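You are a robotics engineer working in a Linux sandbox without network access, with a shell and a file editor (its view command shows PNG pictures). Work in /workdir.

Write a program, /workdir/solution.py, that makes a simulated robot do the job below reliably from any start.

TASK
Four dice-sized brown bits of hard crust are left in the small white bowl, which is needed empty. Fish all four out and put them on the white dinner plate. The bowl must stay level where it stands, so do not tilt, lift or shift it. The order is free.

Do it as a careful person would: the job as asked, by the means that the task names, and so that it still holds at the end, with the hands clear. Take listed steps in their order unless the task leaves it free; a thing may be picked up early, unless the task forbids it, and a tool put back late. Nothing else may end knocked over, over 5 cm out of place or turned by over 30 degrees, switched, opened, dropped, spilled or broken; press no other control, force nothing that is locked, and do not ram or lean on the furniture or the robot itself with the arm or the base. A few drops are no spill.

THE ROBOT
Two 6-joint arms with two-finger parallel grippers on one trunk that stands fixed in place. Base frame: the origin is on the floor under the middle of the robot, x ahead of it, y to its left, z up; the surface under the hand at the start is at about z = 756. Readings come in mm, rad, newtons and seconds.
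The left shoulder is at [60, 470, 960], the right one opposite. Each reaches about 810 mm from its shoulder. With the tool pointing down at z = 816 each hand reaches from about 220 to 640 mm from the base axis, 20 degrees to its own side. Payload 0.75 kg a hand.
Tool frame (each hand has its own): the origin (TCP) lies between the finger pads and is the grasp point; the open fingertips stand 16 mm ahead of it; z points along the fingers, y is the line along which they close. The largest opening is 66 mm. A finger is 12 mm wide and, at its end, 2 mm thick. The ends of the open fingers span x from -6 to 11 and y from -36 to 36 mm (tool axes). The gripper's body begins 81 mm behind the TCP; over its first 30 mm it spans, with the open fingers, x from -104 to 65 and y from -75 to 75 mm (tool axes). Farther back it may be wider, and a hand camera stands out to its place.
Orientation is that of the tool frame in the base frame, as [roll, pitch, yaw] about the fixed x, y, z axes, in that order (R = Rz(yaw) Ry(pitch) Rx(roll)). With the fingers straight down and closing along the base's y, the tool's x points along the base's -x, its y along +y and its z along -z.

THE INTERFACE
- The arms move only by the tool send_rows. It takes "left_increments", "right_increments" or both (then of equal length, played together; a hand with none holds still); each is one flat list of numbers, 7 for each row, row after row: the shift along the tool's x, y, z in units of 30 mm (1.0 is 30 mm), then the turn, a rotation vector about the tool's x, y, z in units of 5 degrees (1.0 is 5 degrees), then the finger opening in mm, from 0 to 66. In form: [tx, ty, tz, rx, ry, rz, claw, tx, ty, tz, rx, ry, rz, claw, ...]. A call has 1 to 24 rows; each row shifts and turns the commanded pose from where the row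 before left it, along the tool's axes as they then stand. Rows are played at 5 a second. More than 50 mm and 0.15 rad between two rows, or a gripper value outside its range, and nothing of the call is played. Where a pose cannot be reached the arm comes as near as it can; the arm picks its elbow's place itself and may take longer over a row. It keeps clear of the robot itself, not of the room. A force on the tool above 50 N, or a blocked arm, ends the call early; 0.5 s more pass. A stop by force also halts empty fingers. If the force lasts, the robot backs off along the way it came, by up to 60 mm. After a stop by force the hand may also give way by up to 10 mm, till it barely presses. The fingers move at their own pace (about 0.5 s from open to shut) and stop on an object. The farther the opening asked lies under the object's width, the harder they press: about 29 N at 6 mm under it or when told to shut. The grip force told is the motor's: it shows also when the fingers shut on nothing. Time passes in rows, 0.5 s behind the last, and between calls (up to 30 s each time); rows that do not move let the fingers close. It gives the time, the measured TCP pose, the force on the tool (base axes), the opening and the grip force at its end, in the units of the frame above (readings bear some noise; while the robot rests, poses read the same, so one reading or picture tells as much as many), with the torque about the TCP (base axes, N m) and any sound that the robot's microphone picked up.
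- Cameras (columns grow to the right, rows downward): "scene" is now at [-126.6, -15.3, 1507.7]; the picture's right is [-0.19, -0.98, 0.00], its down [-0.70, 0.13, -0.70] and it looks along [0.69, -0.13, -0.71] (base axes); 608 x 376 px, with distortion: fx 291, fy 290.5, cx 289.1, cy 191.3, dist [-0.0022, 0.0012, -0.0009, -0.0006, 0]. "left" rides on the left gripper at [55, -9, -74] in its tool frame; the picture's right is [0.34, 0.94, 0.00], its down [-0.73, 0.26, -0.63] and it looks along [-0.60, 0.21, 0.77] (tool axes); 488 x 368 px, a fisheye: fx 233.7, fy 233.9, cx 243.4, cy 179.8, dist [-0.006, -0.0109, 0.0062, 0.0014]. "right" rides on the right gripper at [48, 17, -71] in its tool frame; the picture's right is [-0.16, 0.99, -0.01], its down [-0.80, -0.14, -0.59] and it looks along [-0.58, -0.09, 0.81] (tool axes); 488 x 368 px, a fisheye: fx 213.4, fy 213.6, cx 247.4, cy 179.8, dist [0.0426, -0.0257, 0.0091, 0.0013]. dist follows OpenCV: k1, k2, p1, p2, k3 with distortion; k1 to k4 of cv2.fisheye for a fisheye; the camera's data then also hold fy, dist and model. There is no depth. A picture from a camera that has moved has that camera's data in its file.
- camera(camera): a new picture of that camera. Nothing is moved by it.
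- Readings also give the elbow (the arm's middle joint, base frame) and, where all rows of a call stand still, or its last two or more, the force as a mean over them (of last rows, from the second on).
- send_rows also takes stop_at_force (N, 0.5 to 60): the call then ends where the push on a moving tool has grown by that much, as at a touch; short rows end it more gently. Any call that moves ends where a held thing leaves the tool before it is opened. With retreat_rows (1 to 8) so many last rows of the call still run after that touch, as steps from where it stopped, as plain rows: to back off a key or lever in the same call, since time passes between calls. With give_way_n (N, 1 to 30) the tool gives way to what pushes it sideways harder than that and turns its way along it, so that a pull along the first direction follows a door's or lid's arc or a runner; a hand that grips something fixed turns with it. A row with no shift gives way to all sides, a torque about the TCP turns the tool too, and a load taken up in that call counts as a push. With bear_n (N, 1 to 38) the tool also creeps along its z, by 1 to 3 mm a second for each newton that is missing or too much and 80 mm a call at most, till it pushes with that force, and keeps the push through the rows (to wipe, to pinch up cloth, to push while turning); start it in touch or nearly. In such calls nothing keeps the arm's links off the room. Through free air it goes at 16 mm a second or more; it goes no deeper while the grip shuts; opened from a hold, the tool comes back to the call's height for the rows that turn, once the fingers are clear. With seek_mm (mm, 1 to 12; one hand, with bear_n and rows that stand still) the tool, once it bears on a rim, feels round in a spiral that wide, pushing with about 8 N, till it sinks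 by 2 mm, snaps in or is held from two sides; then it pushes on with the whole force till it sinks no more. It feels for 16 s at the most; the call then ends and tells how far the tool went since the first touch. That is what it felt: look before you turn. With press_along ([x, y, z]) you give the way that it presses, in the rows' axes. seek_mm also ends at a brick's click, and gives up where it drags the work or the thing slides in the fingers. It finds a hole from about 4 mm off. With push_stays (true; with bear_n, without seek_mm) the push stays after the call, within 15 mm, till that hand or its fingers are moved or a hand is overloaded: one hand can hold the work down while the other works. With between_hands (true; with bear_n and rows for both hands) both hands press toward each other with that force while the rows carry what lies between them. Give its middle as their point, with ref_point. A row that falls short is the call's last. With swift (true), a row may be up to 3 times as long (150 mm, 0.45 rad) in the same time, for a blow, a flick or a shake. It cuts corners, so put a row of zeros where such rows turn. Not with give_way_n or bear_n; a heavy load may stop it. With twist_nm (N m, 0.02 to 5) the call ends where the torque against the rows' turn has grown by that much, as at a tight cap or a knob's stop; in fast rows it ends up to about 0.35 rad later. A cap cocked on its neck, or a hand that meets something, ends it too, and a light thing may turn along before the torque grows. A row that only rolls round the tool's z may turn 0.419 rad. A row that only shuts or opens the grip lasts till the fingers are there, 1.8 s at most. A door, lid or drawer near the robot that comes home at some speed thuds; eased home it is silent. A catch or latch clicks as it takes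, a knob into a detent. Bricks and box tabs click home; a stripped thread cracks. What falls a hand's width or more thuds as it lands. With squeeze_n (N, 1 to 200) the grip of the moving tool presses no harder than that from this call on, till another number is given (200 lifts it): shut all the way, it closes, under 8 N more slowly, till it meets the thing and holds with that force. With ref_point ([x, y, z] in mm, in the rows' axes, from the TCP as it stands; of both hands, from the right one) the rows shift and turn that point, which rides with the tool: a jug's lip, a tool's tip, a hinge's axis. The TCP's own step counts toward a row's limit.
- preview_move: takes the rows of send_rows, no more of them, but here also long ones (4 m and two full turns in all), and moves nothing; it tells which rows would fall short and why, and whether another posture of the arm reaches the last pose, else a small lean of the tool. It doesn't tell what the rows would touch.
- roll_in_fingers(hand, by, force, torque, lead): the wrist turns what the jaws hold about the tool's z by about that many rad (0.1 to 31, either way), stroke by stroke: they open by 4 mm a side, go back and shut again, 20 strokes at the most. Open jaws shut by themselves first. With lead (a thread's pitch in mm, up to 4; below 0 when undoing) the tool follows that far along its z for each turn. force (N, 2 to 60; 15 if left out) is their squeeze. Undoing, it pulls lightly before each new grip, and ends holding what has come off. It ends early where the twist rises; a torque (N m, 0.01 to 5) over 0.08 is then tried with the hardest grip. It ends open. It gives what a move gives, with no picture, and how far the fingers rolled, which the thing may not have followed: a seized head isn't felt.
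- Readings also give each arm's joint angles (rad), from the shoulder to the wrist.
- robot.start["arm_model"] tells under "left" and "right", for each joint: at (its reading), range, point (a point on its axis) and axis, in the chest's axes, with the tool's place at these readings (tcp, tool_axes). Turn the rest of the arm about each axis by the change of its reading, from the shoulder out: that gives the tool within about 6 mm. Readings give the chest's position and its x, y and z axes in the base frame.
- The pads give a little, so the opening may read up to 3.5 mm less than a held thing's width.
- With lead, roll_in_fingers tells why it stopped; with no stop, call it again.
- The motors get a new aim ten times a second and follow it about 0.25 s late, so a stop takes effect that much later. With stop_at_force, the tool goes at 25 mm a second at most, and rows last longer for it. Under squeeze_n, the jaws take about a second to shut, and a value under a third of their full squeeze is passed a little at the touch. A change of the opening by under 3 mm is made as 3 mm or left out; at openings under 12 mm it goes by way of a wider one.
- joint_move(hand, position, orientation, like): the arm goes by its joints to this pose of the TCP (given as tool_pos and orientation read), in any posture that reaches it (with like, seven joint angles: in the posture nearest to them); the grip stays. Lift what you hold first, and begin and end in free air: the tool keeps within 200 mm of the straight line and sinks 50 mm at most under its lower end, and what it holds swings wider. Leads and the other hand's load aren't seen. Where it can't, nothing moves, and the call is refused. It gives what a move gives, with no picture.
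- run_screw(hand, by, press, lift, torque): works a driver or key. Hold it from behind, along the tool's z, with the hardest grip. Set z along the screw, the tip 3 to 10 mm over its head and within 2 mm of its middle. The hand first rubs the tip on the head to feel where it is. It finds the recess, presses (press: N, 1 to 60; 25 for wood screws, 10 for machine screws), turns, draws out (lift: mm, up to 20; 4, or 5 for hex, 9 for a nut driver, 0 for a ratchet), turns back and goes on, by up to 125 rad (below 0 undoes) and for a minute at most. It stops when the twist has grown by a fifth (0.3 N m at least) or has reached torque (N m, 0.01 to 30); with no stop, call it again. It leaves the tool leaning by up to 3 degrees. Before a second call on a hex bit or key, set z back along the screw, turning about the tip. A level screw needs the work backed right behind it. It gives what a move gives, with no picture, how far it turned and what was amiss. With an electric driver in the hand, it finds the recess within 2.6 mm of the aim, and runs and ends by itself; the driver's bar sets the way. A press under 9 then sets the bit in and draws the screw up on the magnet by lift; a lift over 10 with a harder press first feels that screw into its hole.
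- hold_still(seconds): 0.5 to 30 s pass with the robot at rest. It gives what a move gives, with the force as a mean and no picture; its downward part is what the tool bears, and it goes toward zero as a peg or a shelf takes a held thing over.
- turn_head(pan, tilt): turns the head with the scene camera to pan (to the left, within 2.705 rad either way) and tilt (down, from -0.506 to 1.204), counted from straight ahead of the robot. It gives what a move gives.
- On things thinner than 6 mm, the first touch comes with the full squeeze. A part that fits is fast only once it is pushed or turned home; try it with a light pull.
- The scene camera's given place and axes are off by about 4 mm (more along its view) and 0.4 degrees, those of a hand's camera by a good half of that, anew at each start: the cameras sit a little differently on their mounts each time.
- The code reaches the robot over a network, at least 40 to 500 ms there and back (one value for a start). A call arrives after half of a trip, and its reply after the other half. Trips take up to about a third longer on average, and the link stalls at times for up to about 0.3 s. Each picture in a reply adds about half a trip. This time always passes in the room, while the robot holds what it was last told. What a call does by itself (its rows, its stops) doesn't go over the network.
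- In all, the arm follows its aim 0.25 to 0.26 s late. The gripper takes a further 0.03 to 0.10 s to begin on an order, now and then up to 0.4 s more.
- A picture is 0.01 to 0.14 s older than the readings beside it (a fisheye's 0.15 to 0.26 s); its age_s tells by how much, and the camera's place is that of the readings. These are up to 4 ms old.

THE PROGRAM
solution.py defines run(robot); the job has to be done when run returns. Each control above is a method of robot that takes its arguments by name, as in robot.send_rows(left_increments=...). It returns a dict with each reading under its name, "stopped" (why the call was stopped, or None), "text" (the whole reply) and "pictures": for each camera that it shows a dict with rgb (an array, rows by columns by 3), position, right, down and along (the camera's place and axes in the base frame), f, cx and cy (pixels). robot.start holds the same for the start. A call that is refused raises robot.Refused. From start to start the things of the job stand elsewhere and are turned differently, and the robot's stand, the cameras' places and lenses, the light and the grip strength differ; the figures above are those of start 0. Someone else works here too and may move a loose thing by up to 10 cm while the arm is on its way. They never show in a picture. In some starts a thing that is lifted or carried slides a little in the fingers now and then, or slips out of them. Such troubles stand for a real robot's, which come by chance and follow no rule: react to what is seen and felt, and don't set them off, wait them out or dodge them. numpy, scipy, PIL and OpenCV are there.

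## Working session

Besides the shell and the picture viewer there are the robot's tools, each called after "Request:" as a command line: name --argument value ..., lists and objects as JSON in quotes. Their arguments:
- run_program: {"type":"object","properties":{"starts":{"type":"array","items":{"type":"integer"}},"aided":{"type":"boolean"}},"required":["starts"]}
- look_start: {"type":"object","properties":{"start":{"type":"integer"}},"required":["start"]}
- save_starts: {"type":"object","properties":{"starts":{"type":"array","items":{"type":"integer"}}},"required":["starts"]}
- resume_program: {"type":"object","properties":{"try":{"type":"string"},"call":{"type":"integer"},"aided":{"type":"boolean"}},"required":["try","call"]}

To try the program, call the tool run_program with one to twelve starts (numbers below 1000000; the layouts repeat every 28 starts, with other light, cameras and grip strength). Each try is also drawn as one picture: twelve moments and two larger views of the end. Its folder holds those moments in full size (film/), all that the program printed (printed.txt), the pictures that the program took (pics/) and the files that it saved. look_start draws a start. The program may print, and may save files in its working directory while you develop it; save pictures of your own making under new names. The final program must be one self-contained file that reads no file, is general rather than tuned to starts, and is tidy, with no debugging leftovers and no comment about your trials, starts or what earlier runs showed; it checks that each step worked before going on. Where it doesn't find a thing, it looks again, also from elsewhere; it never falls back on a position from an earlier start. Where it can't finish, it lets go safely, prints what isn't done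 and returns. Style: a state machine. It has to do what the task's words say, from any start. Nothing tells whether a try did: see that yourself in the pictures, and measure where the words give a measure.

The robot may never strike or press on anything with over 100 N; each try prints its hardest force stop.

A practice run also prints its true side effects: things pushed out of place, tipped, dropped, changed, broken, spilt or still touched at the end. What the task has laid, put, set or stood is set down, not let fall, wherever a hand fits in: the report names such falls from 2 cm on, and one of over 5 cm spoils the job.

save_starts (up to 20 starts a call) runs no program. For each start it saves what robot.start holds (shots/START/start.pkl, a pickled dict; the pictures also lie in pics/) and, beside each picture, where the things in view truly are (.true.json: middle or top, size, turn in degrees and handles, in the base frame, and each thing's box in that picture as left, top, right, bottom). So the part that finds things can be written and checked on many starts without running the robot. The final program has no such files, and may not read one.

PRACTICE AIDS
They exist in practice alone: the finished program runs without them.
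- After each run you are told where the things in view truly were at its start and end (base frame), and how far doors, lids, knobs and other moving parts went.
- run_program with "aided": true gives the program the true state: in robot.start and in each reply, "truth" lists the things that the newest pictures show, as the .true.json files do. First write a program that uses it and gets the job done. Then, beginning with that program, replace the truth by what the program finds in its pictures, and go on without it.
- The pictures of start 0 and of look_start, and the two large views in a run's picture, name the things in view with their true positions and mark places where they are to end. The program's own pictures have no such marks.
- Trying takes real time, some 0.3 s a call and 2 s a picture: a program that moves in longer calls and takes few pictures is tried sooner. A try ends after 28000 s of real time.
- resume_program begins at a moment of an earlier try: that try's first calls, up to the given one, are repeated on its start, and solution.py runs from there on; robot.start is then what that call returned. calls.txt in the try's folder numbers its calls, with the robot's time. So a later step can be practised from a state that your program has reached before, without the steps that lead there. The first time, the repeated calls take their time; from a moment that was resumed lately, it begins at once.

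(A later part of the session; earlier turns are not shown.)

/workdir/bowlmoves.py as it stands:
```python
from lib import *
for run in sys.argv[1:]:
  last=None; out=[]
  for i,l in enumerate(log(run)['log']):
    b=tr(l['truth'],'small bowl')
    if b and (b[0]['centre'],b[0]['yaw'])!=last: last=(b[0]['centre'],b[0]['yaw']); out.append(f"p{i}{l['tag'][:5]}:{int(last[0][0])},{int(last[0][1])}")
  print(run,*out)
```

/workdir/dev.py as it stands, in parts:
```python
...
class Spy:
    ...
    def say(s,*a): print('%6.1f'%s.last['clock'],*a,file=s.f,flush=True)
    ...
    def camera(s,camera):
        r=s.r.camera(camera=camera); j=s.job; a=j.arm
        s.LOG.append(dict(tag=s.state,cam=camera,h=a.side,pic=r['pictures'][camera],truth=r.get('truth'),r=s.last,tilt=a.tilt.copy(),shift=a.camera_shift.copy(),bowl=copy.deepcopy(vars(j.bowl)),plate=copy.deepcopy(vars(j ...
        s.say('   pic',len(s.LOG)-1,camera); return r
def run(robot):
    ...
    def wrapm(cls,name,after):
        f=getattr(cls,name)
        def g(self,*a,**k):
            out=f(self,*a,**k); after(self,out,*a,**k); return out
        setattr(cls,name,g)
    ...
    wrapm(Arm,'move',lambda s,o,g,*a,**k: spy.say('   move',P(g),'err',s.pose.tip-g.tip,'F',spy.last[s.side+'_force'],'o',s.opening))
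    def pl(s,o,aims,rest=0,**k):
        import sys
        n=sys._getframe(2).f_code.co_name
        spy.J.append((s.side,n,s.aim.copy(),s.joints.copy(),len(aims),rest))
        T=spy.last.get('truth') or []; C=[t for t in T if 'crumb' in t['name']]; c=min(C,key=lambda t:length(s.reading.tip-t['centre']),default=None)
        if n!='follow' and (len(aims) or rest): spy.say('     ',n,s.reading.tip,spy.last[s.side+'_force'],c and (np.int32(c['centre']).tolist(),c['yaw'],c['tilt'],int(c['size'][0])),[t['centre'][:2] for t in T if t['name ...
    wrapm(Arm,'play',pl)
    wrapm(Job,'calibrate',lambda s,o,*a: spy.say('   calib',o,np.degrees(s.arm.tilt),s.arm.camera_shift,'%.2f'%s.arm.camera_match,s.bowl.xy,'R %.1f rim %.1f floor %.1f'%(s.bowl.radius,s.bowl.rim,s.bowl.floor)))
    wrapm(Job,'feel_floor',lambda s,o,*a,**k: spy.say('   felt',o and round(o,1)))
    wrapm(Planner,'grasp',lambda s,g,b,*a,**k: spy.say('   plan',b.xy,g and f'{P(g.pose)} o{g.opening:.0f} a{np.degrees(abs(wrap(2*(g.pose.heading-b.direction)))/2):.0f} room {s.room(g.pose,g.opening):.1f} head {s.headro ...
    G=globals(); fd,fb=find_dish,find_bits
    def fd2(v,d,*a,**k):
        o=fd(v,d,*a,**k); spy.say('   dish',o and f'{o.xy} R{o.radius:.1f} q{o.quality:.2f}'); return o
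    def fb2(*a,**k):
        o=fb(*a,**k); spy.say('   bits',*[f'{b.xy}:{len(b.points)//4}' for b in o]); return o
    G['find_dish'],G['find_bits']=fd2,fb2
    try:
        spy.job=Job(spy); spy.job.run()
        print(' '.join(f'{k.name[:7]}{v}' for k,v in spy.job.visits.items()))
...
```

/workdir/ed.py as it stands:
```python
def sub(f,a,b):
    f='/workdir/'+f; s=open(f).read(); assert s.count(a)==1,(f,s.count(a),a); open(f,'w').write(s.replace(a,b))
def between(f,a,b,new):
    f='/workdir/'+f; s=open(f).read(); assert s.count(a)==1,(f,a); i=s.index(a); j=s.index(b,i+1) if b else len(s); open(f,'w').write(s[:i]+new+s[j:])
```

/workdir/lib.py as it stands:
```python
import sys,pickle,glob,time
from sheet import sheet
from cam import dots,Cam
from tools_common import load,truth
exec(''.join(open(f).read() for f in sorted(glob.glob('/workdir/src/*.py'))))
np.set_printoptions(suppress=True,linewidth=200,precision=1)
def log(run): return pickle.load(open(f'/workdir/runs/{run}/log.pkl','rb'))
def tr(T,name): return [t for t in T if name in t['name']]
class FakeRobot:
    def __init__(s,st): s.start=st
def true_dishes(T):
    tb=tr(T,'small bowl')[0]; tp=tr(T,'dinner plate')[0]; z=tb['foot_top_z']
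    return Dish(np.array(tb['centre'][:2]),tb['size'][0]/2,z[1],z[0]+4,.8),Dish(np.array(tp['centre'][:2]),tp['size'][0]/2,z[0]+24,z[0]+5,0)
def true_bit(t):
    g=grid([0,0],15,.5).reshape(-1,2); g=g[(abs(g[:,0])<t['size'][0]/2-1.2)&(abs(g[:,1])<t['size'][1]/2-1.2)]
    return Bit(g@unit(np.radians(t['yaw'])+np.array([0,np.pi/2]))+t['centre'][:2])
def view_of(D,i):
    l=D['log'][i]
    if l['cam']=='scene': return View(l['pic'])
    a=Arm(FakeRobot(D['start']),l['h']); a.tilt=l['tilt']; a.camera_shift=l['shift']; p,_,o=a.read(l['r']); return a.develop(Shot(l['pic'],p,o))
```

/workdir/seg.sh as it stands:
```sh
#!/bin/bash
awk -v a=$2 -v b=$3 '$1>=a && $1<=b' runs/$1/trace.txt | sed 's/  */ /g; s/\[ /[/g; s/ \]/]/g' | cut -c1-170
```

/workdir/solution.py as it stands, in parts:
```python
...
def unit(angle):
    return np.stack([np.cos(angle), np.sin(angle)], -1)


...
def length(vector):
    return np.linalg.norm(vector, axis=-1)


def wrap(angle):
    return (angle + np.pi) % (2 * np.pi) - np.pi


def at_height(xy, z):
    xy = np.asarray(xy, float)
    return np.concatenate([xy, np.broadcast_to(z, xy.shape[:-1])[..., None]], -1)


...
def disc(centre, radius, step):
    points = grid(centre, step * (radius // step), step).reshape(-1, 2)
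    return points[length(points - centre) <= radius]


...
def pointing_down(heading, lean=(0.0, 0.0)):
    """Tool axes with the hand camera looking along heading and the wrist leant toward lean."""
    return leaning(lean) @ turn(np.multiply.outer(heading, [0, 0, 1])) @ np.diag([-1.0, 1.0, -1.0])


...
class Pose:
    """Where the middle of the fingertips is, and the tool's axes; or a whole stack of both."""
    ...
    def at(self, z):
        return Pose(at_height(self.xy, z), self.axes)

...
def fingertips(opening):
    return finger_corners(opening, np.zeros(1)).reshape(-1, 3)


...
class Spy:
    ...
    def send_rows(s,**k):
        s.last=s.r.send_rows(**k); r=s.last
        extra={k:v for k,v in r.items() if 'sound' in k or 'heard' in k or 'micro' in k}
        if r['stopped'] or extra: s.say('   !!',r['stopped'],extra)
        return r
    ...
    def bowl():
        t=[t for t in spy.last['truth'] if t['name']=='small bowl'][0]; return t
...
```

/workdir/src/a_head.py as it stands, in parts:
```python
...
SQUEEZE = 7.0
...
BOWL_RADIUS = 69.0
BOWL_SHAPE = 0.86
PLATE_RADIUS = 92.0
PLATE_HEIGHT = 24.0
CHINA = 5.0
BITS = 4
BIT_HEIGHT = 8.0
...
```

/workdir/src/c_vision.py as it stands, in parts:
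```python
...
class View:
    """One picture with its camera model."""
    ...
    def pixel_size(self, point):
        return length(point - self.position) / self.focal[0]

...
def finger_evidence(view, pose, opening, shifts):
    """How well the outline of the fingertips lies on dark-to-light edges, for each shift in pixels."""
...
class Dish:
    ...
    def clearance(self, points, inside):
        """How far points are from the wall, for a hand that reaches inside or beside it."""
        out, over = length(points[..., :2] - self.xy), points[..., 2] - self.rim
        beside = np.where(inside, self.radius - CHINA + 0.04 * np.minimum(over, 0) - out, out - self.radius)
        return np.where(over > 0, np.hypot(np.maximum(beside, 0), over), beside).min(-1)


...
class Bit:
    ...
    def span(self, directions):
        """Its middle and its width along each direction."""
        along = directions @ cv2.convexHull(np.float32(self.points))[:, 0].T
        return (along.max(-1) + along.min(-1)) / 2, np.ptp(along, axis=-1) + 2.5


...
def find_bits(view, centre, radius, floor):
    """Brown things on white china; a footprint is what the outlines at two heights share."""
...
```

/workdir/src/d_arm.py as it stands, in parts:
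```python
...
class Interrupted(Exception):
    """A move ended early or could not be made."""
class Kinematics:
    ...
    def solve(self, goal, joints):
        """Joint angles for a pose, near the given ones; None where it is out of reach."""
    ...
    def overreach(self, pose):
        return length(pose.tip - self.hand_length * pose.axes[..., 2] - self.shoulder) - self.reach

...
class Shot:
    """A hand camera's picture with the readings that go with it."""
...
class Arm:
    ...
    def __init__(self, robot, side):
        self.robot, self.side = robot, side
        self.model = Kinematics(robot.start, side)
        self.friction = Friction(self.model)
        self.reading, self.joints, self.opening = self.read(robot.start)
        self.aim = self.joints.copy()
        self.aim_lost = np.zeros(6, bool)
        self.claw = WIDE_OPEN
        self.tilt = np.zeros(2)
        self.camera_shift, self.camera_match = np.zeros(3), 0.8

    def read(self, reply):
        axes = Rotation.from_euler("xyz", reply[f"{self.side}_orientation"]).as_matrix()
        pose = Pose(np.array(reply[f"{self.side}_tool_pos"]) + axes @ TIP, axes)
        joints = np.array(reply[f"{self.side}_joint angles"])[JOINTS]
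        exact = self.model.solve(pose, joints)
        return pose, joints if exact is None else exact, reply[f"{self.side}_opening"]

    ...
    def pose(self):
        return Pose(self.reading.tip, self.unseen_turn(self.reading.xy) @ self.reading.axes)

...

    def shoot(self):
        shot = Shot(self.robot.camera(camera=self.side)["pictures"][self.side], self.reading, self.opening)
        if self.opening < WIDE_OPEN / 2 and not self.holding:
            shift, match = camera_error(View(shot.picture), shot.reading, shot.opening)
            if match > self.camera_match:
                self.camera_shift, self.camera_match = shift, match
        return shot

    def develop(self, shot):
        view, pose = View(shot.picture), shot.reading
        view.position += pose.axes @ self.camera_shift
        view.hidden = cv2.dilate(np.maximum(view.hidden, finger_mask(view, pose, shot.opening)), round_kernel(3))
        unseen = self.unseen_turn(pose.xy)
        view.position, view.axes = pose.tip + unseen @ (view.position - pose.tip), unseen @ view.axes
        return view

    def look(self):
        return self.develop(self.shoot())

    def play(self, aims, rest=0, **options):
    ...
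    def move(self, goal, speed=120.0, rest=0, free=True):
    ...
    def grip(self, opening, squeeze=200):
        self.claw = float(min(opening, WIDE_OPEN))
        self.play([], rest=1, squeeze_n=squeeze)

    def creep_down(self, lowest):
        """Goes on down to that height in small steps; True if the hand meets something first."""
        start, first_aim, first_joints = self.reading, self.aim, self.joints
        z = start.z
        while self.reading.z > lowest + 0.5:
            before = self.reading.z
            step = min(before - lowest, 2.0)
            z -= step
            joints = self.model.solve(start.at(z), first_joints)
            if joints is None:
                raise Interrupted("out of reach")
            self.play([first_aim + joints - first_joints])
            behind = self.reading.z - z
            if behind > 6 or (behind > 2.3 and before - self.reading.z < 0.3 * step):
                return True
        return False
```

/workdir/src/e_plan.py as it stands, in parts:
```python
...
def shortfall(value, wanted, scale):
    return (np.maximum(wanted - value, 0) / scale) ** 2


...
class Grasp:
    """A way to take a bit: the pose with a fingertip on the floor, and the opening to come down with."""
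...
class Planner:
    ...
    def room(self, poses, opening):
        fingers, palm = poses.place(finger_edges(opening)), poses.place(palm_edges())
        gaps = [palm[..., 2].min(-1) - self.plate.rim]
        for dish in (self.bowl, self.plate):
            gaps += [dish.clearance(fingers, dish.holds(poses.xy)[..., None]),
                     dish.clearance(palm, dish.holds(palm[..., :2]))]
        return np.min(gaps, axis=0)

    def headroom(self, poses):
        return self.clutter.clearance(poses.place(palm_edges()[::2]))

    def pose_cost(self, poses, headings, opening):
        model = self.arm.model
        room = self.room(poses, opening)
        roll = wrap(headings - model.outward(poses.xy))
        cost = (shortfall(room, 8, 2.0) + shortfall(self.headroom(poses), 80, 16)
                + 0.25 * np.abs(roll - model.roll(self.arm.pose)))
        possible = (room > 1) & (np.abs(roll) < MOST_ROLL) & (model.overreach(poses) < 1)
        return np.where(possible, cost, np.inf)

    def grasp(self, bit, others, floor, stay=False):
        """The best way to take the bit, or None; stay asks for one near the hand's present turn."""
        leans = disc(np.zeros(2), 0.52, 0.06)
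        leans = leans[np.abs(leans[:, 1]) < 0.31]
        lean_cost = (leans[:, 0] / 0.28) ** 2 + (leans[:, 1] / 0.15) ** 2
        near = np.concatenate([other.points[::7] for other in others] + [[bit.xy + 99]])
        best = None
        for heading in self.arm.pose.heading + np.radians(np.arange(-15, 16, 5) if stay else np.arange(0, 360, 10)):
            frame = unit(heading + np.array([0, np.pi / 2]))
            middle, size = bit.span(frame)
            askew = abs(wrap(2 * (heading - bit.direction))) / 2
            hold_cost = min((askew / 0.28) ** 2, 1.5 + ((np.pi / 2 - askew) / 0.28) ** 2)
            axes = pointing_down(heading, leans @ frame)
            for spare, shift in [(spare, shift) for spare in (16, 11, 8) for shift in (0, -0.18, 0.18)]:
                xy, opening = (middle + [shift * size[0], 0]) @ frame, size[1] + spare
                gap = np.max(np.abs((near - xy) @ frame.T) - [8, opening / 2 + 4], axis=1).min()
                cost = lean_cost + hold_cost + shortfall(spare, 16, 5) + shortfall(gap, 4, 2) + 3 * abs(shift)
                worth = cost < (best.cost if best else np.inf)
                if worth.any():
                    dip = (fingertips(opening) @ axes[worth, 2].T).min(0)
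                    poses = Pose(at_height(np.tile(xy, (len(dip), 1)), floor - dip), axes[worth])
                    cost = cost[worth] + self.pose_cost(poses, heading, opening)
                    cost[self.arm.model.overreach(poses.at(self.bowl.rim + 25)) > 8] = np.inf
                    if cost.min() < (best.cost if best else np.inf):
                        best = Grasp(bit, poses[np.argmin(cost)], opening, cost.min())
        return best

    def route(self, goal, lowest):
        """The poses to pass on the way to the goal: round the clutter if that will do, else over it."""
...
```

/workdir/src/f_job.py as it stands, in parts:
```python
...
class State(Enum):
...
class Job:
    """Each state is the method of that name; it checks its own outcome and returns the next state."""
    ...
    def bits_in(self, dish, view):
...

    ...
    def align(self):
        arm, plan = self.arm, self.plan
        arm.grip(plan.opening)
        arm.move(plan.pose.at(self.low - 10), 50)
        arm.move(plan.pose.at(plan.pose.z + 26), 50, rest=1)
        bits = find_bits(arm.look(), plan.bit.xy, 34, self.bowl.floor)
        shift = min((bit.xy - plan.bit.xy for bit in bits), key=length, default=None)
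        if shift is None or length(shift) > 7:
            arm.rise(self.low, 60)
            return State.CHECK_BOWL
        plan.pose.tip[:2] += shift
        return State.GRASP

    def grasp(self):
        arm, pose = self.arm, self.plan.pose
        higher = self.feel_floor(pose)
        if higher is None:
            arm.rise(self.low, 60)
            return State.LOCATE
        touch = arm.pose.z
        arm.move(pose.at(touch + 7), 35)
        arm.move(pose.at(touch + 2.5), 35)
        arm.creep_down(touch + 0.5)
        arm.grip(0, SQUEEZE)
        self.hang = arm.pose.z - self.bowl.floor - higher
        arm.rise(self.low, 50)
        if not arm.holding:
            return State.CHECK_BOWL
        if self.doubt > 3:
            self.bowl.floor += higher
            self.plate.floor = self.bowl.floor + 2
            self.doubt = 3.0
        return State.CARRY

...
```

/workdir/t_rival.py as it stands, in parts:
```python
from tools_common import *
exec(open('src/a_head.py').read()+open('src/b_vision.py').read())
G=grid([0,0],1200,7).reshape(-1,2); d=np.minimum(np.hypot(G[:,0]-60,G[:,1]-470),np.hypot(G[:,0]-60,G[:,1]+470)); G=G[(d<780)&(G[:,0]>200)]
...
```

```bash
cd /workdir && python3 - <<'EOF'
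from ed import *
sub('src/d_arm.py','''        self.camera_shift, self.camera_match = np.zeros(3), 0.8
''','''        self.camera_shift, self.evidence = np.zeros(3), 0.0
''')
between('src/d_arm.py','    def shoot(self):','    def develop','''    def shoot(self):
        """Takes a picture; where the fingers show in it tells how the camera sits on its mount."""
        shot = Shot(self.robot.camera(camera=self.side)["pictures"][self.side], self.reading, self.opening)
        if not self.holding:
            view, shifts = View(shot.picture), disc(np.zeros(2), 20, 1.0)
            self.evidence += np.maximum(finger_evidence(view, self.reading, self.opening, shifts), 0) ** 2
            across = view.axes[:, :2] @ shifts[np.argmax(self.evidence)]
            self.camera_shift = -view.pixel_size(self.reading.tip) * across @ self.reading.axes
        return shot

''')
between('src/d_arm.py','    def creep_down',None,'''    def creep_down(self, lowest):
        """Goes on down to that height in small steps; True if the hand meets something first."""
        start, first_aim, first_joints = self.reading, self.aim, self.joints
        z = start.z
        while self.reading.z > lowest + 0.3:
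            before = self.reading.z
            step = np.clip((before - lowest) / 2, 0.5, 2.0)
            z -= step
            joints = self.model.solve(start.at(z), first_joints)
            if joints is None:
                raise Interrupted("out of reach")
            self.play([first_aim + joints - first_joints])
            behind = self.reading.z - z
            if behind > 6 or (behind > 2.5 and before - self.reading.z < 0.25 * step):
                return True
        return False

    def hover(self, pose):
        """Comes to rest at the pose's very height, always from above so that friction acts alike."""
        for lift in (14, 18, 22):
            self.move(pose.at(pose.z + lift), 35)
            self.move(pose.at(pose.z + 4), 25)
            self.creep_down(pose.z)
            if abs(self.pose.z - pose.z) < 0.6:
                break
''')
between('src/e_plan.py','        leans = disc(np.zeros(2), 0.52','        return best\n\n    def route','''        leans = disc(np.zeros(2), 0.52, 0.05)
        leans = leans[np.abs(leans[:, 1]) < 0.21]
        near = np.concatenate([other.points[::7] for other in others] + [[bit.xy + 99]])
        best = None
        for heading in self.arm.pose.heading + np.radians(np.arange(-15, 16, 5) if stay else np.arange(0, 360, 10)):
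            frame = unit(heading + np.array([0, np.pi / 2]))
            middle, size = bit.span(frame)
            xy, askew = middle @ frame, abs(wrap(2 * (heading - bit.direction))) / 2
            hold_cost = min((askew / 0.36) ** 2, 1.5 + ((np.pi / 2 - askew) / 0.28) ** 2)
            lean_cost = (leans[:, 0] / 0.3) ** 2 + (leans[:, 1] * (size[1] + 9) / 1.6) ** 2
            axes = pointing_down(heading, leans @ frame)
            for spare in (14, 10, 7):
                opening = size[1] + spare
                gap = np.max(np.abs((near - xy) @ frame.T) - [8, opening / 2 + 4], axis=1).min()
                cost = lean_cost + hold_cost + shortfall(spare, 14, 4) + shortfall(gap, 4, 2)
                worth = cost < (best.cost if best else np.inf)
                if worth.any():
                    dip = (fingertips(opening) @ axes[worth, 2].T).min(0)
                    poses = Pose(at_height(np.tile(xy, (len(dip), 1)), floor - dip), axes[worth])
                    cost = cost[worth] + self.pose_cost(poses, heading, opening)
                    cost[self.arm.model.overreach(poses.at(self.bowl.rim + 25)) > 8] = np.inf
                    if cost.min() < (best.cost if best else np.inf):
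                        best = Grasp(bit, poses[np.argmin(cost)], opening, cost.min())
''')
sub('src/e_plan.py','''        cost = (shortfall(room, 8, 2.0) + shortfall(self.headroom(poses), 80, 16)
''','''        cost = (shortfall(room, 6, 1.5) + shortfall(self.headroom(poses), 80, 16)
                + shortfall(-model.overreach(poses), 40, 30)
''')
sub('src/c_vision.py','''        out, over = length(points[..., :2] - self.xy), points[..., 2] - self.rim
        beside = np.where(inside, self.radius - CHINA + 0.04''','''        out, over = length(points[..., :2] - self.xy), points[..., 2] - self.rim - LIP
        beside = np.where(inside, self.radius - CHINA + 0.04''')
sub('src/a_head.py','CHINA = 5.0\n','CHINA = 6.5\nLIP = 3.0\n')
sub('src/a_head.py','BOWL_SHAPE = 0.86','BOWL_SHAPE = 0.83')
between('src/f_job.py','        touch = arm.pose.z\n','        arm.grip(0, SQUEEZE)','''        arm.hover(pose.at(arm.pose.z + 1.2))
''')
sub('src/f_job.py','''        bits = find_bits(arm.look(), plan.bit.xy, 34, self.bowl.floor)
''','''        bits = self.bits_in(self.bowl, arm.look())
''')
s=open('dev.py').read()
s=s.replace(",'%.2f'%s.arm.camera_match","")
s=s.replace("    G=globals();","""    def tt(n): return [t for t in (spy.last.get('truth') or []) if n in t['name']]
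    S={}
    og=Job.grasp
    def hv(s,o,p): S.update(touch=p.z-1.2,z=s.pose.z,err=unit(p.heading+np.array([0,np.pi/2]))@(s.pose.xy-p.xy),b1=[t['centre'][:2] for t in tt('small bowl')])
    wrapm(Arm,'hover',hv)
    def gp(s,o,opening,*a):
        if opening==0: S.update(z2=s.pose.z,o=s.opening,g=spy.last[s.side+'_grip_force'],c=min(tt('crumb'),key=lambda t:length(s.reading.tip-t['centre']),default=None))
    wrapm(Arm,'grip',gp)
    def g2(self):
        S.clear(); p=self.plan.pose; c=min(tt('crumb'),key=lambda t:length(p.tip-t['centre']),default=None); b=[t['centre'][:2] for t in tt('small bowl')]; out='INT'; t0=spy.last['clock']
        try:
            out=og(self); return out
        finally:
            l=np.degrees(unit(p.heading+np.array([0,np.pi/2]))@p.lean); m=f"G {t0:.0f}s l{l[0]:.0f},{l[1]:.0f} o{self.plan.opening:.0f} room{self.planner.room(p,self.plan.opening):.0f} ${self.plan.cost:.0f}"
            ask=lambda c: np.degrees(wrap(2*(p.heading-np.radians(c['yaw'])))/2)
            if c: m+=f" c{int(c['size'][0])}x{int(c['size'][1])} a{ask(c):.0f}"+(f" r{length(np.array(c['centre'][:2])-b[0]):.0f}" if b else '')
            if 'z' in S: m+=f" felt{S['touch']-p.z:+.1f} z{S['z']-S['touch']:+.1f} e{S['err'][0]:.0f},{S['err'][1]:.0f}"
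            if 'z2' in S: m+=f" rise{S['z2']-S['z']:+.1f} o{S['o']}>{self.arm.opening} g{S['g']:.0f}"+(f" a{ask(S['c']):.0f} t{S['c']['tilt']}" if S['c'] else '')
            if b and S.get('b1') and tt('small bowl'): m+=f" bowl {length(np.array(S['b1'][0])-b[0]):.0f}+{length(np.array(tt('small bowl')[0]['centre'][:2])-S['b1'][0]):.0f}"
            spy.say(m,f"{spy.last['clock']-t0:.0f}s",'ok' if out is State.CARRY else out)
    Job.grasp=g2
    G=globals();""")
open('dev.py','w').write(s)
EOF
cat > gs.sh <<'EOF'
#!/bin/bash
for d in runs/$1*; do echo $d; grep -h ' G ' $d/trace.txt | sed 's/^ *[0-9.]* G //'; done
EOF
chmod +x gs.sh; cat src/*.py dev.py > solution.py
```

```text
(no output)
```

Request:
run_program --starts '[10,1,2]' --aided true

```text
start 10: the program ran to its end; ended at 613 s after 513 calls; force stops 1, the hardest at 50 N; side effects: none; picture: runs/011_start10/film.png
truly, at the start (base frame, mm): crumb of crust middle [424.0, 44.0, 774.0], turned 72.0 degrees; dinner plate middle [644.0, 142.0, 778.0], turned 1.0 degrees; crumb of crust middle [428.0, 80.0, 774.0], turned -74.0 degrees; crumb of crust middle [387.0, 32.0, 774.0], turned -13.0 degrees; crumb of crust middle [382.0, 74.0, 773.0], turned -67.0 degrees; small bowl middle [414.0, 58.0, 795.0], turned 88.0 degrees; badge press lever middle [563.0, -53.0, 883.0], turned to -0.0 degrees (shut 0.0, open 21.0); nail polish cap middle [496.0, -221.0, 822.0], turned -76.0 degrees; nail polish bottle middle [496.0, -221.0, 789.0], turned -76.0 degrees; badge blank middle [546.0, -177.0, 770.0], turned -95.0 degrees; badge press middle [606.0, -59.0, 836.0], turned -98.0 degrees; gel polish cap middle [599.0, -255.0, 822.0], turned -95.0 degrees; top coat cap middle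 [565.0, -302.0, 822.0], turned -95.0 degrees; eraser middle [416.0, 367.0, 771.0], turned 137.0 degrees; badge blank middle [628.0, -185.0, 770.0], turned -81.0 degrees; gel polish bottle middle [599.0, -255.0, 789.0], turned -95.0 degrees
truly, at the end (base frame, mm): crumb of crust middle [626.0, 162.0, 776.0], turned 99.0 degrees; dinner plate middle [644.0, 142.0, 778.0], turned 1.0 degrees; crumb of crust middle [386.0, 19.0, 774.0], turned -63.0 degrees; crumb of crust middle [608.0, 146.0, 778.0], turned -79.0 degrees; small bowl middle [419.0, 48.0, 795.0], turned 90.0 degrees; badge press lever middle [564.0, -53.0, 883.0], turned to -0.0 degrees (shut 0.0, open 21.0); badge press middle [606.0, -59.0, 836.0], turned -98.0 degrees; nail polish cap middle [496.0, -221.0, 822.0], turned -76.0 degrees; badge blank middle [546.0, -177.0, 770.0], turned -95.0 degrees; nail polish bottle middle [496.0, -221.0, 789.0], turned -76.0 degrees; blank coaster middle [494.0, 284.0, 769.0], turned 110.0 degrees; badge blank middle [628.0, -185.0, 770.0], turned -81.0 degrees; gel polish cap middle [599.0, -255.0, 822.0], turned -95.0 degrees; top coat cap middle [565.0, -302.0, 822.0], turned -95.0 degrees; label maker z key middle [549.0, -417.0, 801.0], slid to -0.0 (shut 0.0, open 2.0); gel polish bottle middle [599.0, -255.0, 789.0], turned -95.0 degrees
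truly, parts that move: badge press lever turns from 0 (shut) to 21 (open) degrees: -0 at the start, -0 to -0 on the way, -0 at the end; label maker z key slides from 0 (shut) to 2 (open) mm: -0 at the start, -0 to -0 on the way, -0 at the end; label maker x key slides from 0 (shut) to 2 (open) mm: -0 at the start, -0 to -0 on the way, -0 at the end; label maker c key slides from 0 (shut) to 2 (open) mm: -0 at the start, -0 to -0 on the way, -0 at the end; label maker v key slides from 0 (shut) to 2 (open) mm: -0 at the start, -0 to -0 on the way, -0 at the end; label maker b key slides from 0 (shut) to 2 (open) mm: -0 at the start, -0 to -0 on the way, -0 at the end; heat press start button slides from 0 (shut) to 2 (open) mm: -0 at the start, -0 to -0 on the way, -0 at the end; desk top drawer slides from 0 (shut) to 447 (open) mm: 0 at the start, 0 to 0 on the way, 0 at the end
CARRY was interrupted: stopped in row 6 (left hand): the held thing left the tool; the commanded pose is now the measured one
GRASP was interrupted: stopped in row 4 (left hand): the held thing left the tool; the commanded pose is now the measured one
GRASP was interrupted: stopped in row 5 (left hand): the held thing left the tool; the commanded pose is now the measured one
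GRASP was interrupted: stopped in row 2 (left hand): the force on the tool passed its limit at 50 N (the readings are from after the stop); the commanded pose is now the measured one
RECOVER was interrupted: stopped in row 3 (left hand): the held thing left the tool; the commanded pose is now the measured one
ALIGN was interrupted: out of reach
ALIGN was interrupted: out of reach
ALIGN was interrupted: out of reach
ALIGN was interrupted: out of reach
GRASP was interrupted: out of reach
GRASP was interrupted: stopped in row 4 (left hand): the held thing left the tool; the commanded pose is now the measured one
ALIGN was interrupted: out of reach
GRASP was interrupted: stopped in row 4 (left hand): the held thing left the tool; the commanded pose is now the measured one
GRASP was interrupted: stopped in row 3 (left hand): the held thing left the tool; the commanded pose is now the measured one
GRASP was interrupted: stopped in row 4 (left hand): the held thing left the tool; the commanded pose is now the measured one
ALIGN was interrupted: out of reach
ALIGN was interrupted: out of reach
ALIGN was interrupted: out of reach
ALIGN was interrupted: out of reach
GRASP was interrupted: stopped in row 4 (left hand): the held thing left the tool; the commanded pose is now the measured one
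GRASP was interrupted: stopped in row 4 (left hand): the held thing left the tool; the commanded pose is now the measured one
CARRY was interrupted: left hand out of reach, approached as far as the arm can
CARRY was interrupted: stopped in row 6 (left hand): the held thing left the tool; the commanded pose is now the measured one
GRASP was interrupted: stopped in row 4 (left hand): the held thing left the tool; the commanded pose is now the measured one
Not done: 1 of 4 bits are seen on the plate.
LOCATE1 SURVEY1 CHECK_B25 APPROAC24 ALIGN23 GRASP14 CARRY4 SET_DOW1 CHECK_P1 RECOVER24 WITHDRA1

start 1: the program ran to its end; ended at 295 s after 246 calls; force stops 0; side effects: crust crumb was pushed out of place; picture: runs/011_start1/film.png
truly, at the start (base frame, mm): dinner plate middle [542.0, 774.0, 770.0], turned -150.0 degrees; crumb of crust middle [403.0, 622.0, 766.0], turned 53.0 degrees; crumb of crust middle [405.0, 571.0, 766.0], turned -85.0 degrees; crumb of crust middle [368.0, 587.0, 766.0], turned 103.0 degrees; small bowl middle [404.0, 589.0, 787.0], turned 145.0 degrees; blank coaster middle [364.0, 770.0, 761.0], turned 145.0 degrees
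truly, at the end (base frame, mm): crumb of crust middle [543.0, 805.0, 768.0], turned 121.0 degrees; dinner plate middle [546.0, 776.0, 770.0], turned -150.0 degrees; crumb of crust middle [542.0, 748.0, 768.0], turned -72.0 degrees; crumb of crust middle [523.0, 777.0, 768.0], turned -73.0 degrees; small bowl middle [435.0, 589.0, 787.0], turned 143.0 degrees; crumb of crust middle [563.0, 777.0, 768.0], turned 41.0 degrees; badge press lever middle [693.0, 653.0, 875.0], turned to -0.0 degrees (shut 0.0, open 21.0); heat press start button middle [657.0, 886.0, 775.0], slid to -0.0 (shut 0.0, open 2.0); badge press middle [725.0, 683.0, 828.0], turned -47.0 degrees; blank coaster middle [364.0, 770.0, 761.0], turned 145.0 degrees; gold bangle middle [488.0, 968.0, 763.0], turned -47.0 degrees; heat press platen middle [703.0, 990.0, 817.0], turned to -0.0 degrees (shut 0.0, open 80.0); glue stick cap middle [361.0, 986.0, 835.0], turned -47.0 degrees; heat press middle [702.0, 988.0, 788.0], turned -47.0 degrees; badge blank middle [679.0, 538.0, 763.0], turned -14.0 degrees; glue stick middle [361.0, 986.0, 796.0], turned -47.0 degrees
truly, parts that move: badge press lever turns from 0 (shut) to 21 (open) degrees: -0 at the start, -0 to -0 on the way, -0 at the end; desk top drawer slides from 0 (shut) to 447 (open) mm: 46.2 at the start, 46.2 to 46.2 on the way, 46.2 at the end; heat press platen turns from 0 (shut) to 80 (open) degrees: -0 at the start, -0 to -0 on the way, -0 at the end; heat press start button slides from 0 (shut) to 2 (open) mm: -0 at the start, -0 to -0 on the way, -0 at the end; jewelry cleaner lid turns from 0 (shut) to 105 (open) degrees: -0 at the start, -0 to -0 on the way, -0 at the end
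LOCATE1 SURVEY1 CHECK_B13 APPROAC12 ALIGN6 GRASP6 CARRY4 SET_DOW4 CHECK_P5 WITHDRA1

start 2: the program ran to its end; ended at 255 s after 177 calls; force stops 0; side effects: none; picture: runs/011_start2/film.png
truly, at the start (base frame, mm): crumb of crust middle [323.0, -163.0, 771.0], turned -130.0 degrees; dinner plate middle [482.0, -306.0, 775.0], turned 41.0 degrees; crumb of crust middle [341.0, -118.0, 771.0], turned -13.0 degrees; crumb of crust middle [288.0, -136.0, 770.0], turned -80.0 degrees; crumb of crust middle [315.0, -94.0, 771.0], turned 114.0 degrees; small bowl middle [320.0, -124.0, 791.0], turned 70.0 degrees; nail polish cap middle [205.0, -525.0, 819.0], turned -137.0 degrees; gel polish cap middle [235.0, -572.0, 819.0], turned -137.0 degrees; nail polish bottle middle [205.0, -525.0, 786.0], turned -137.0 degrees; top coat cap middle [188.0, -584.0, 819.0], turned -136.0 degrees; badge blank middle [234.0, -456.0, 767.0], turned -81.0 degrees; gel polish bottle middle [235.0, -572.0, 786.0], turned -137.0 degrees; top coat bottle middle [188.0, -584.0, 786.0], turned -136.0 degrees; badge press lever middle [373.0, -442.0, 880.0], turned to -0.0 degrees (shut 0.0, open 21.0); badge blank middle [316.0, -528.0, 767.0], turned -153.0 degrees; press-on nail stand middle [260.0, -644.0, 776.0], turned -140.0 degrees
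truly, at the end (base frame, mm): crumb of crust middle [473.0, -314.0, 773.0], turned -132.0 degrees; dinner plate middle [484.0, -305.0, 775.0], turned 41.0 degrees; crumb of crust middle [503.0, -283.0, 773.0], turned -68.0 degrees; crumb of crust middle [467.0, -282.0, 773.0], turned 19.0 degrees; crumb of crust middle [510.0, -314.0, 773.0], turned 84.0 degrees; small bowl middle [317.0, -126.0, 791.0], turned 68.0 degrees; badge press lever middle [373.0, -442.0, 880.0], turned to -0.0 degrees (shut 0.0, open 21.0); heat press start button middle [605.0, -407.0, 780.0], slid to -0.0 (shut 0.0, open 2.0); badge press middle [402.0, -473.0, 833.0], turned -137.0 degrees; gold bangle middle [688.0, -238.0, 767.0], turned -137.0 degrees; heat press platen middle [709.0, -453.0, 821.0], turned to -0.0 degrees (shut 0.0, open 80.0); heat press middle [708.0, -452.0, 793.0], turned -137.0 degrees; blank coaster middle [467.0, -59.0, 766.0], turned 37.0 degrees; glue stick cap middle [707.0, -111.0, 839.0], turned -137.0 degrees; badge blank middle [316.0, -528.0, 767.0], turned -153.0 degrees; glue stick middle [707.0, -111.0, 800.0], turned -137.0 degrees
truly, parts that move: badge press lever turns from 0 (shut) to 21 (open) degrees: -0 at the start, -0 to -0 on the way, -0 at the end; label maker z key slides from 0 (shut) to 2 (open) mm: -0 at the start, -0 to -0 on the way, -0 at the end; record player record player speed dial turns from 0 (shut) to 120 (open) degrees: 0 at the start, 0 to 0 on the way, 0 at the end; music keyboard high b key slides from 0 (shut) to 6 (open) mm: -0 at the start, -0 to -0 on the way, -0 at the end; record player platter turns from 0 (shut) to 360 (open) degrees: 0 at the start, 0 to 0 on the way, 0 at the end; record player tone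 arm turns from 0 (shut) to 40 (open) degrees: 0 at the start, 0 to 0 on the way, 0 at the end; music keyboard high a key slides from 0 (shut) to 6 (open) mm: -0 at the start, -0 to -0 on the way, -0 at the end; music keyboard top c key slides from 0 (shut) to 6 (open) mm: -0 at the start, -0 to -0 on the way, -0 at the end
LOCATE1 SURVEY1 CHECK_B6 APPROAC5 ALIGN5 GRASP4 CARRY4 SET_DOW4 CHECK_P5 WITHDRA1
```

```bash
cd /workdir && ./gs.sh 011; python3 bowlmoves.py 011_start10 011_start1 011_start2
```

```text
runs/011_start1
26s l3,-0 o26 room6 $0 c22x12 a-11 r18 felt-1.7 z+0.8 e1,-0 rise-0.4 o10.1>10.1 g12 a-4 t0 bowl 0+1 22s ok
74s l20,-0 o33 room5 $3 c18x12 a80 r35 felt+0.3 z+1.3 e-0,0 rise-0.9 o15.5>15.5 g8 a79 t0 bowl 1+1 15s ok
150s l17,3 o29 room3 $2 c20x12 a7 r32 felt+4.9 z+1.3 e1,1 rise-0.6 o10.1>10.1 g12 a-13 t4 bowl 0+0 12s ok
195s l23,3 o32 room5 $5 c17x11 a82 r40 felt+2.5 z+0.9 e-1,-2 rise+0.4 o3.2>2.9 g8 a-35 t2 bowl 1+0 15s State.CHECK_BOWL
227s l-29,-3 o22 room4 $8 c17x11 a-26 r50 felt+3.5 z+0.9 e-0,-0 rise+0.5 o0.0>0.0 g26 a-39 t0 bowl 4+26 20s State.CHECK_BOWL
264s l29,3 o23 room3 $12 c17x11 a-39 r49 felt+3.1 z+1.3 e0,0 rise-0.3 o6.1>6.1 g24 a-40 t1 bowl 1+0 12s ok
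runs/011_start10
34s l9,0 o31 room6 $3 c17x11 a80 r17 felt-2.6 z+1.4 e-5,2 rise-0.1 o11.7>11.4 g8 a-88 t0 bowl 1+0 20s ok
84s l17,3 o33 room7 $5 c19x11 a-69 r27 felt+2.9 z+1.4 e0,1 rise-0.5 o16.1>16.1 g5 a-70 t0 bowl 1+0 15s ok
127s l26,-3 o36 room5 $7 c21x11 a69 r37 felt-0.4 z+1.4 e-1,-3 rise-0.6 o15.6>0.0 g4 a-85 t1 bowl 1+1 18s INT
158s l26,-0 o32 room6 $8 c21x11 a79 r43 felt+0.1 z+0.9 e-1,-1 rise-0.3 o19.1>0.0 g5 a86 t5 bowl 0+0 16s INT
192s l20,6 o24 room5 $9 c19x13 a1 r36 felt+3.6 z+1.1 e-1,0 rise-1.6 o10.6>6.8 g9 a-1 t0 bowl 1+1 10s INT
262s l20,9 o24 room6 $11 c19x13 a0 r38 0s INT
276s l20,6 o21 room5 $11 c19x13 a1 r38 felt+3.4 z+1.2 e1,0 rise-0.3 o9.5>0.0 g7 a-2 t1 bowl 0+0 21s INT
324s l20,6 o24 room6 $9 c19x13 a0 r37 felt+3.6 z+0.2 e0,-1 rise-0.9 o10.8>0.0 g8 a-2 t0 bowl 1+2 23s INT
360s l20,6 o25 room5 $8 c19x13 a-4 r40 felt+3.7 z+1.2 e-2,-1 rise-1.9 o10.8>1.5 g7 a-1 t1 bowl 1+2 14s INT
388s l17,6 o29 room5 $5 c19x13 a-6 r38 felt+3.3 z+1.1 e-0,-0 rise-1.9 o10.6>0.0 g7 a-1 t0 bowl 2+4 25s INT
459s l20,3 o28 room5 $4 c19x13 a0 r37 felt+4.0 z+1.3 e-1,-0 rise+1.0 o8.4>0.0 g4 a0 t1 bowl 0+1 21s INT
492s l20,-0 o28 room7 $3 c19x13 a-2 r37 felt+4.0 z+1.3 e-3,-2 rise+0.6 o9.5>0.0 g4 a9 t1 bowl 1+0 31s INT
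535s l17,-0 o28 room6 $2 c19x13 a-1 r35 felt+3.6 z+0.6 e-1,-0 rise+0.4 o8.4>6.8 g13 a6 t11 bowl 0+7 17s ok
578s l23,3 o31 room3 $11 c21x11 a-89 r45 felt-0.3 z+0.4 e0,-0 rise-0.1 o18.0>0.0 g6 a-81 t1 bowl 1+1 31s INT
runs/011_start2
34s l11,3 o27 room7 $1 c20x12 a-10 r22 felt+0.5 z+0.8 e-2,-1 rise+0.2 o9.5>9.5 g9 a-4 t0 bowl 0+1 20s ok
87s l-14,-0 o29 room6 $1 c18x12 a-6 r29 felt+2.0 z+0.8 e1,-2 rise+0.6 o9.8>9.8 g8 a-4 t4 bowl 1+1 18s ok
157s l14,-3 o25 room3 $3 c21x11 a-18 r27 felt+1.7 z+1.3 e0,-1 rise-1.2 o9.8>9.8 g7 a-3 t0 bowl 1+1 17s ok
213s l26,-0 o32 room6 $5 c18x12 a49 r40 felt-1.6 z+0.6 e2,-2 rise-0.6 o17.9>17.9 g6 a50 t0 bowl 0+3 20s ok
011_start10 p0LOCAT:414,58 p9CARRY:414,57 p15CHECK:414,58 p18CHECK:415,56 p24CHECK:417,53 p45CHECK:419,50 p48CHECK:416,50 p51CHECK:412,50 p62CHECK:413,49 p65CHECK:412,50 p68CHECK:419,48
011_start1 p0LOCAT:404,589 p9CARRY:403,589 p15CARRY:403,590 p33CARRY:403,590 p39CHECK:404,590 p42CHECK:434,588 p45CARRY:435,589
011_start2 p0LOCAT:320,-124 p9CARRY:319,-124 p15CARRY:320,-123 p24CARRY:320,-125 p30CARRY:317,-126
```

```bash
cd /workdir; ./seg.sh 011_start10 272 299; awk '/ (29[0-9])\./' runs/011_start10/calls.txt | cut -c1-160 | head -20; head -3 runs/011_start10/calls.txt | cut -c1-160
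```

```text
 272.3 move [386.1 77.1 844.4] h-64 l[20.1 5.] err [-1.4 0.2 5.1] F [-10.0, 12.2, 2.3] o 66.0
 272.3 pic 36 left
 272.3 dish [420.4 54.7] R69.7 q0.87
 272.3 bits [385.9 24.5]:178 [386.9 76.2]:186
 272.3 plan [386.9 76.2] [387.1 76.1 771.3] h-64 l[20.1 5.7] o21 a4 room 4.2 head 57 $11.2
 272.3 ALIGN
 273.7 grip [384.9 76.7 848.4] [-8.9, 11.0, 1.9] ([384, 72, 773], -65.0, 0, 19) [[417.0, 53.0]] o 21.6 0.2
 274.8 move [387.1 76.1 834.4] h-64 l[20.1 5.7] err [-2.8 1.6 0.4] F [-15.5, 17.3, 2.0] o 21.6
 276.4 move [387.1 76.1 797.3] h-64 l[20.1 5.7] err [0.5 -1.1 3.2] F [2.4, -3.1, 4.7] o 21.6
 276.4 pic 37 left
 276.4 bits [388.2 76.5]:208
 276.4 GRASP
 278.1 move [388.4 76.3 776.3] h-64 l[20.1 5.7] err [-1.1 2. 0.5] F [-11.5, 12.9, 4.6] o 21.6
 278.9 creep_down [388.1 77.7 775.8] [-5.2, 5.3, 4.6] ([384, 72, 773], -65.0, 0, 19) [[417.0, 53.0]] o 21.6 0.1
 279.8 creep_down [388.7 77.3 775.] [2.6, -2.3, 4.4] ([384, 72, 773], -65.0, 0, 19) [[417.0, 53.0]] o 21.6 0.1
 280.6 creep_down [388.8 77.4 774.7] [10.0, -12.6, 8.7] ([384, 72, 773], -65.0, 0, 19) [[417.0, 53.0]] o 21.3 0.1
 280.6 felt 3.4
 281.8 move [388.4 76.3 789.9] h-64 l[20.1 5.7] err [1.2 1. -1.7] F [0.9, -0.1, -8.1] o 21.6
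 282.9 move [388.4 76.3 779.9] h-64 l[20.1 5.7] err [-0.3 3.3 1.] F [-9.0, 11.5, 4.3] o 21.6
 283.7 creep_down [387.3 79.5 779.2] [-12.0, 15.0, 4.0] ([384, 72, 773], -65.0, 0, 19) [[417.0, 53.0]] o 21.6 0.0
 284.5 creep_down [387. 79.6 777.2] [-13.1, 16.9, 4.5] ([384, 72, 773], -65.0, 0, 19) [[417.0, 53.0]] o 21.6 0.0
 285.4 creep_down [387.2 79.4 776.7] [-13.4, 17.4, 4.1] ([384, 72, 773], -65.0, 0, 19) [[417.0, 53.0]] o 21.6 0.1
 286.2 creep_down [387.2 79.4 776.7] [-13.0, 17.3, 4.1] ([384, 72, 773], -65.0, 0, 19) [[417.0, 53.0]] o 21.6 0.1
 287.2 creep_down [387.8 78. 775.2] [-11.5, 15.0, 2.7] ([384, 72, 773], -65.0, 0, 19) [[417.0, 53.0]] o 21.6 0.1
 288.5 move [388.4 76.3 793.9] h-64 l[20.1 5.7] err [0. -2.6 -3.] F [0.8, -0.6, -7.1] o 21.6
 289.8 move [388.4 76.3 779.9] h-64 l[20.1 5.7] err [1. -1.8 2.3] F [-9.3, 10.5, 2.8] o 21.6
 290.6 creep_down [388.9 75.5 778.3] [-17.0, 19.0, 2.7] ([384, 72, 773], -65.0, 0, 19) [[417.0, 53.0]] o 21.6 0.0
 291.4 creep_down [389.1 75.4 778.1] [3.5, -6.8, 3.9] ([384, 72, 773], -65.0, 0, 19) [[417.0, 53.0]] o 21.6 0.0
 292.3 creep_down [389.1 75.3 778.1] [-0.7, 0.6, 3.6] ([384, 72, 773], -65.0, 0, 19) [[417.0, 53.0]] o 21.6 0.1
 293.1 creep_down [389.1 75.4 777.3] [-1.4, 0.3, 4.9] ([384, 72, 773], -65.0, 0, 19) [[417.0, 53.0]] o 21.6 0.1
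 294.1 creep_down [389.1 75.2 775.9] [-0.3, 0.2, 5.0] ([384, 72, 773], -65.0, 0, 19) [[417.0, 53.0]] o 21.6 0.0
 295.7 grip [389.7 76.3 775.6] [9.5, -12.4, 7.8] ([386, 73, 773], -62.0, 1, 19) [[417.0, 53.0]] o 9.5 6.9
 297.2 !! stopped in row 4 (left hand): the held thing left the tool; the commanded pose is now the measured one {}
 297.2 G 276s l20,6 o21 room5 $11 c19x13 a1 r38 felt+3.4 z+1.2 e1,0 rise-0.3 o9.5>0.0 g7 a-2 t1 bowl 0+0 21s INT
 297.2 RECOVER
 298.9 move [391.5 74.1 854.4] h-64 l[17.6 4.5] err [-1. 1.5 -14.9] F [5.4, -5.3, -6.8] o 0.0
 298.9 CHECK_BOWL
232 290.6 s send_rows
233 291.4 s send_rows
234 292.3 s send_rows
235 293.1 s send_rows
236 294.1 s send_rows
237 295.7 s send_rows
238 297.2 s send_rows
239 298.9 s send_rows
1 0.1 s camera
2 3.2 s send_rows
3 6.5 s send_rows
```

```bash
cd /workdir && cat > exp7.py <<'EOF'
import numpy as np, cv2
from scipy.spatial.transform import Rotation
def run(robot):
    ims=[]; st={'r':robot.start}
    def rep(tag,r,pic=True):
        st['r']=r; p=np.array(r['left_tool_pos'])
        C=[t for t in r.get('truth') or [] if 'crumb' in t['name']]; c=min(C,key=lambda t:np.linalg.norm(p-t['centre']),default=None)
        print(tag,r['clock'],p,r['left_force'],r['left_opening'],r['left_grip_force'],c and (c['centre'],c['yaw'],c['tilt']),r.get('stopped'))
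        if pic:
            im=np.array(robot.camera(camera='left')['pictures']['left']['rgb'])[80:180,185:305]
            im=cv2.resize(np.uint8(255*(im/255.)**0.6),None,fx=4,fy=4,interpolation=cv2.INTER_CUBIC); cv2.putText(im,tag,(5,20),0,0.7,(255,0,0),2); ims.append(im)
    def go(dz,o,n=1,**k):
        R=Rotation.from_euler('xyz',st['r']['left_orientation']).as_matrix()
        return robot.send_rows(left_increments=[*map(float,R.T@[0,0,dz/n/30]),0,0,0,o]*n,**k)
    rep('start',robot.start)
    rep('close',go(0,0,squeeze_n=7))
    rep('wait',robot.hold_still(seconds=1),False)
    rep('wait',robot.hold_still(seconds=3))
    for i in range(9): rep('up%d'%i,go(5,0),i%3==2)
    cv2.imwrite('close.png',np.vstack([np.hstack(ims[:3]),np.hstack(ims[3:6])])[...,::-1])
EOF
cp exp7.py solution.py
```

```text
(no output)
```

Request:
resume_program --try "011_start10" --call 236 --aided true

```text
start 10: the program ran to its end; ended at 311 s after 18 calls; force stops 1, the hardest at 50 N; side effects: the hand isn't clear of crust crumb; picture: runs/012_start10/film.png
truly, at the start (base frame, mm): crumb of crust middle [424.0, 44.0, 774.0], turned 72.0 degrees; dinner plate middle [644.0, 142.0, 778.0], turned 1.0 degrees; crumb of crust middle [428.0, 80.0, 774.0], turned -74.0 degrees; crumb of crust middle [387.0, 32.0, 774.0], turned -13.0 degrees; crumb of crust middle [382.0, 74.0, 773.0], turned -67.0 degrees; small bowl middle [414.0, 58.0, 795.0], turned 88.0 degrees; badge press lever middle [563.0, -53.0, 883.0], turned to -0.0 degrees (shut 0.0, open 21.0); nail polish cap middle [496.0, -221.0, 822.0], turned -76.0 degrees; nail polish bottle middle [496.0, -221.0, 789.0], turned -76.0 degrees; badge blank middle [546.0, -177.0, 770.0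], turned -95.0 degrees; badge press middle [606.0, -59.0, 836.0], turned -98.0 degrees; gel polish cap middle [599.0, -255.0, 822.0], turned -95.0 degrees; top coat cap middle [565.0, -302.0, 822.0], turned -95.0 degrees; eraser middle [416.0, 367.0, 771.0], turned 137.0 degrees; badge blank middle [628.0, -185.0, 770.0], turned -81.0 degrees; gel polish bottle middle [599.0, -255.0, 789.0], turned -95.0 degrees
truly, at the end (base frame, mm): crumb of crust middle [622.0, 159.0, 776.0], turned 86.0 degrees; dinner plate middle [644.0, 142.0, 778.0], turned 1.0 degrees; crumb of crust middle [609.0, 150.0, 775.0], turned 122.0 degrees; crumb of crust middle [389.0, 84.0, 773.0], turned -61.0 degrees; small bowl middle [417.0, 57.0, 795.0], turned 89.0 degrees; badge press lever middle [563.0, -53.0, 883.0], turned to -0.0 degrees (shut 0.0, open 21.0); blank coaster middle [494.0, 284.0, 769.0], turned 110.0 degrees; badge press middle [606.0, -59.0, 836.0], turned -98.0 degrees; badge blank middle [546.0, -177.0, 770.0], turned -95.0 degrees; nail polish bottle middle [496.0, -221.0, 789.0], turned -76.0 degrees; nail polish cap middle [496.0, -221.0, 822.0], turned -76.0 degrees; desk top drawer middle [561.0, 275.0, 594.0], slid to 0.0 (shut 0.0, open 447.0); badge blank middle [628.0, -185.0, 770.0], turned -81.0 degrees; top coat cap middle [565.0, -302.0, 822.0], turned -95.0 degrees; label maker z key middle [549.0, -417.0, 801.0], slid to -0.0 (shut 0.0, open 2.0); crumpled paper middle [367.0, 445.0, 788.0], turned 125.0 degrees
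truly, parts that move: badge press lever turns from 0 (shut) to 21 (open) degrees: -0 at the start, -0 to -0 on the way, -0 at the end; label maker z key slides from 0 (shut) to 2 (open) mm: -0 at the start, -0 to -0 on the way, -0 at the end; label maker x key slides from 0 (shut) to 2 (open) mm: -0 at the start, -0 to -0 on the way, -0 at the end; label maker c key slides from 0 (shut) to 2 (open) mm: -0 at the start, -0 to -0 on the way, -0 at the end; label maker v key slides from 0 (shut) to 2 (open) mm: -0 at the start, -0 to -0 on the way, -0 at the end; heat press start button slides from 0 (shut) to 2 (open) mm: -0 at the start, -0 to -0 on the way, -0 at the end; desk top drawer slides from 0 (shut) to 447 (open) mm: 0 at the start, 0 to 0 on the way, 0 at the end; heat press platen turns from 0 (shut) to 80 (open) degrees: -0 at the start, -0 to -0 on the way, -0 at the end
start 294.1 [394.   68.  789.4] [-0.2, -0.3, 4.9] 21.6 0.1 ([384.0, 72.0, 773.0], -65.0, 0) None
close 295.9 [394.2  69.1 787.8] [10.3, -13.7, 7.4] 10.3 9.5 ([385.0, 73.0, 773.0], -63.0, 1) None
wait 297.8 [394.2  69.1 787.8] [10.8, -13.4, 7.6] 10.3 9.6 ([385.0, 73.0, 773.0], -63.0, 1) None
wait 301.4 [394.2  69.1 787.8] [10.2, -13.7, 6.4] 10.3 10.2 ([385.0, 73.0, 773.0], -63.0, 1) None
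up0 302.4 [394.2  69.1 787.9] [5.3, -6.5, 4.4] 10.3 10.3 ([385.0, 73.0, 773.0], -64.0, 0) None
up1 303.2 [393.6  70.  788.5] [10.7, -12.5, 0.1] 9.9 8.6 ([385.0, 75.0, 774.0], -65.0, 2) None
up2 304.3 [392.2  71.5 790.9] [1.4, -2.7, 0.0] 7.3 17.9 ([384.0, 76.0, 775.0], -68.0, 13) None
up3 305.9 [391.7  72.3 794.5] [-4.4, 5.9, 0.0] 0.0 0.1 ([389.0, 84.0, 773.0], -61.0, 0) stopped in row 1 (left hand): the held thing left the tool; the commanded pose is now the measured one
up4 306.8 [391.3  73.1 795.8] [-11.5, 13.5, -2.0] 0.0 0.0 ([389.0, 84.0, 773.0], -61.0, 0) None
up5 307.6 [390.3  73.9 797.3] [-7.6, 8.1, -3.8] 0.0 0.1 ([389.0, 84.0, 773.0], -61.0, 0) None
up6 308.6 [389.8  74.7 797.1] [18.6, -22.0, -6.5] 0.0 0.1 ([389.0, 84.0, 773.0], -61.0, 0) None
up7 309.4 [388.4  76.2 798.6] [5.9, -7.6, -8.1] 0.0 0.0 ([389.0, 84.0, 773.0], -61.0, 0) None
up8 310.3 [388.3  76.3 803.3] [4.5, -5.6, -7.4] 0.0 0.2 ([389.0, 84.0, 773.0], -61.0, 0) None
```

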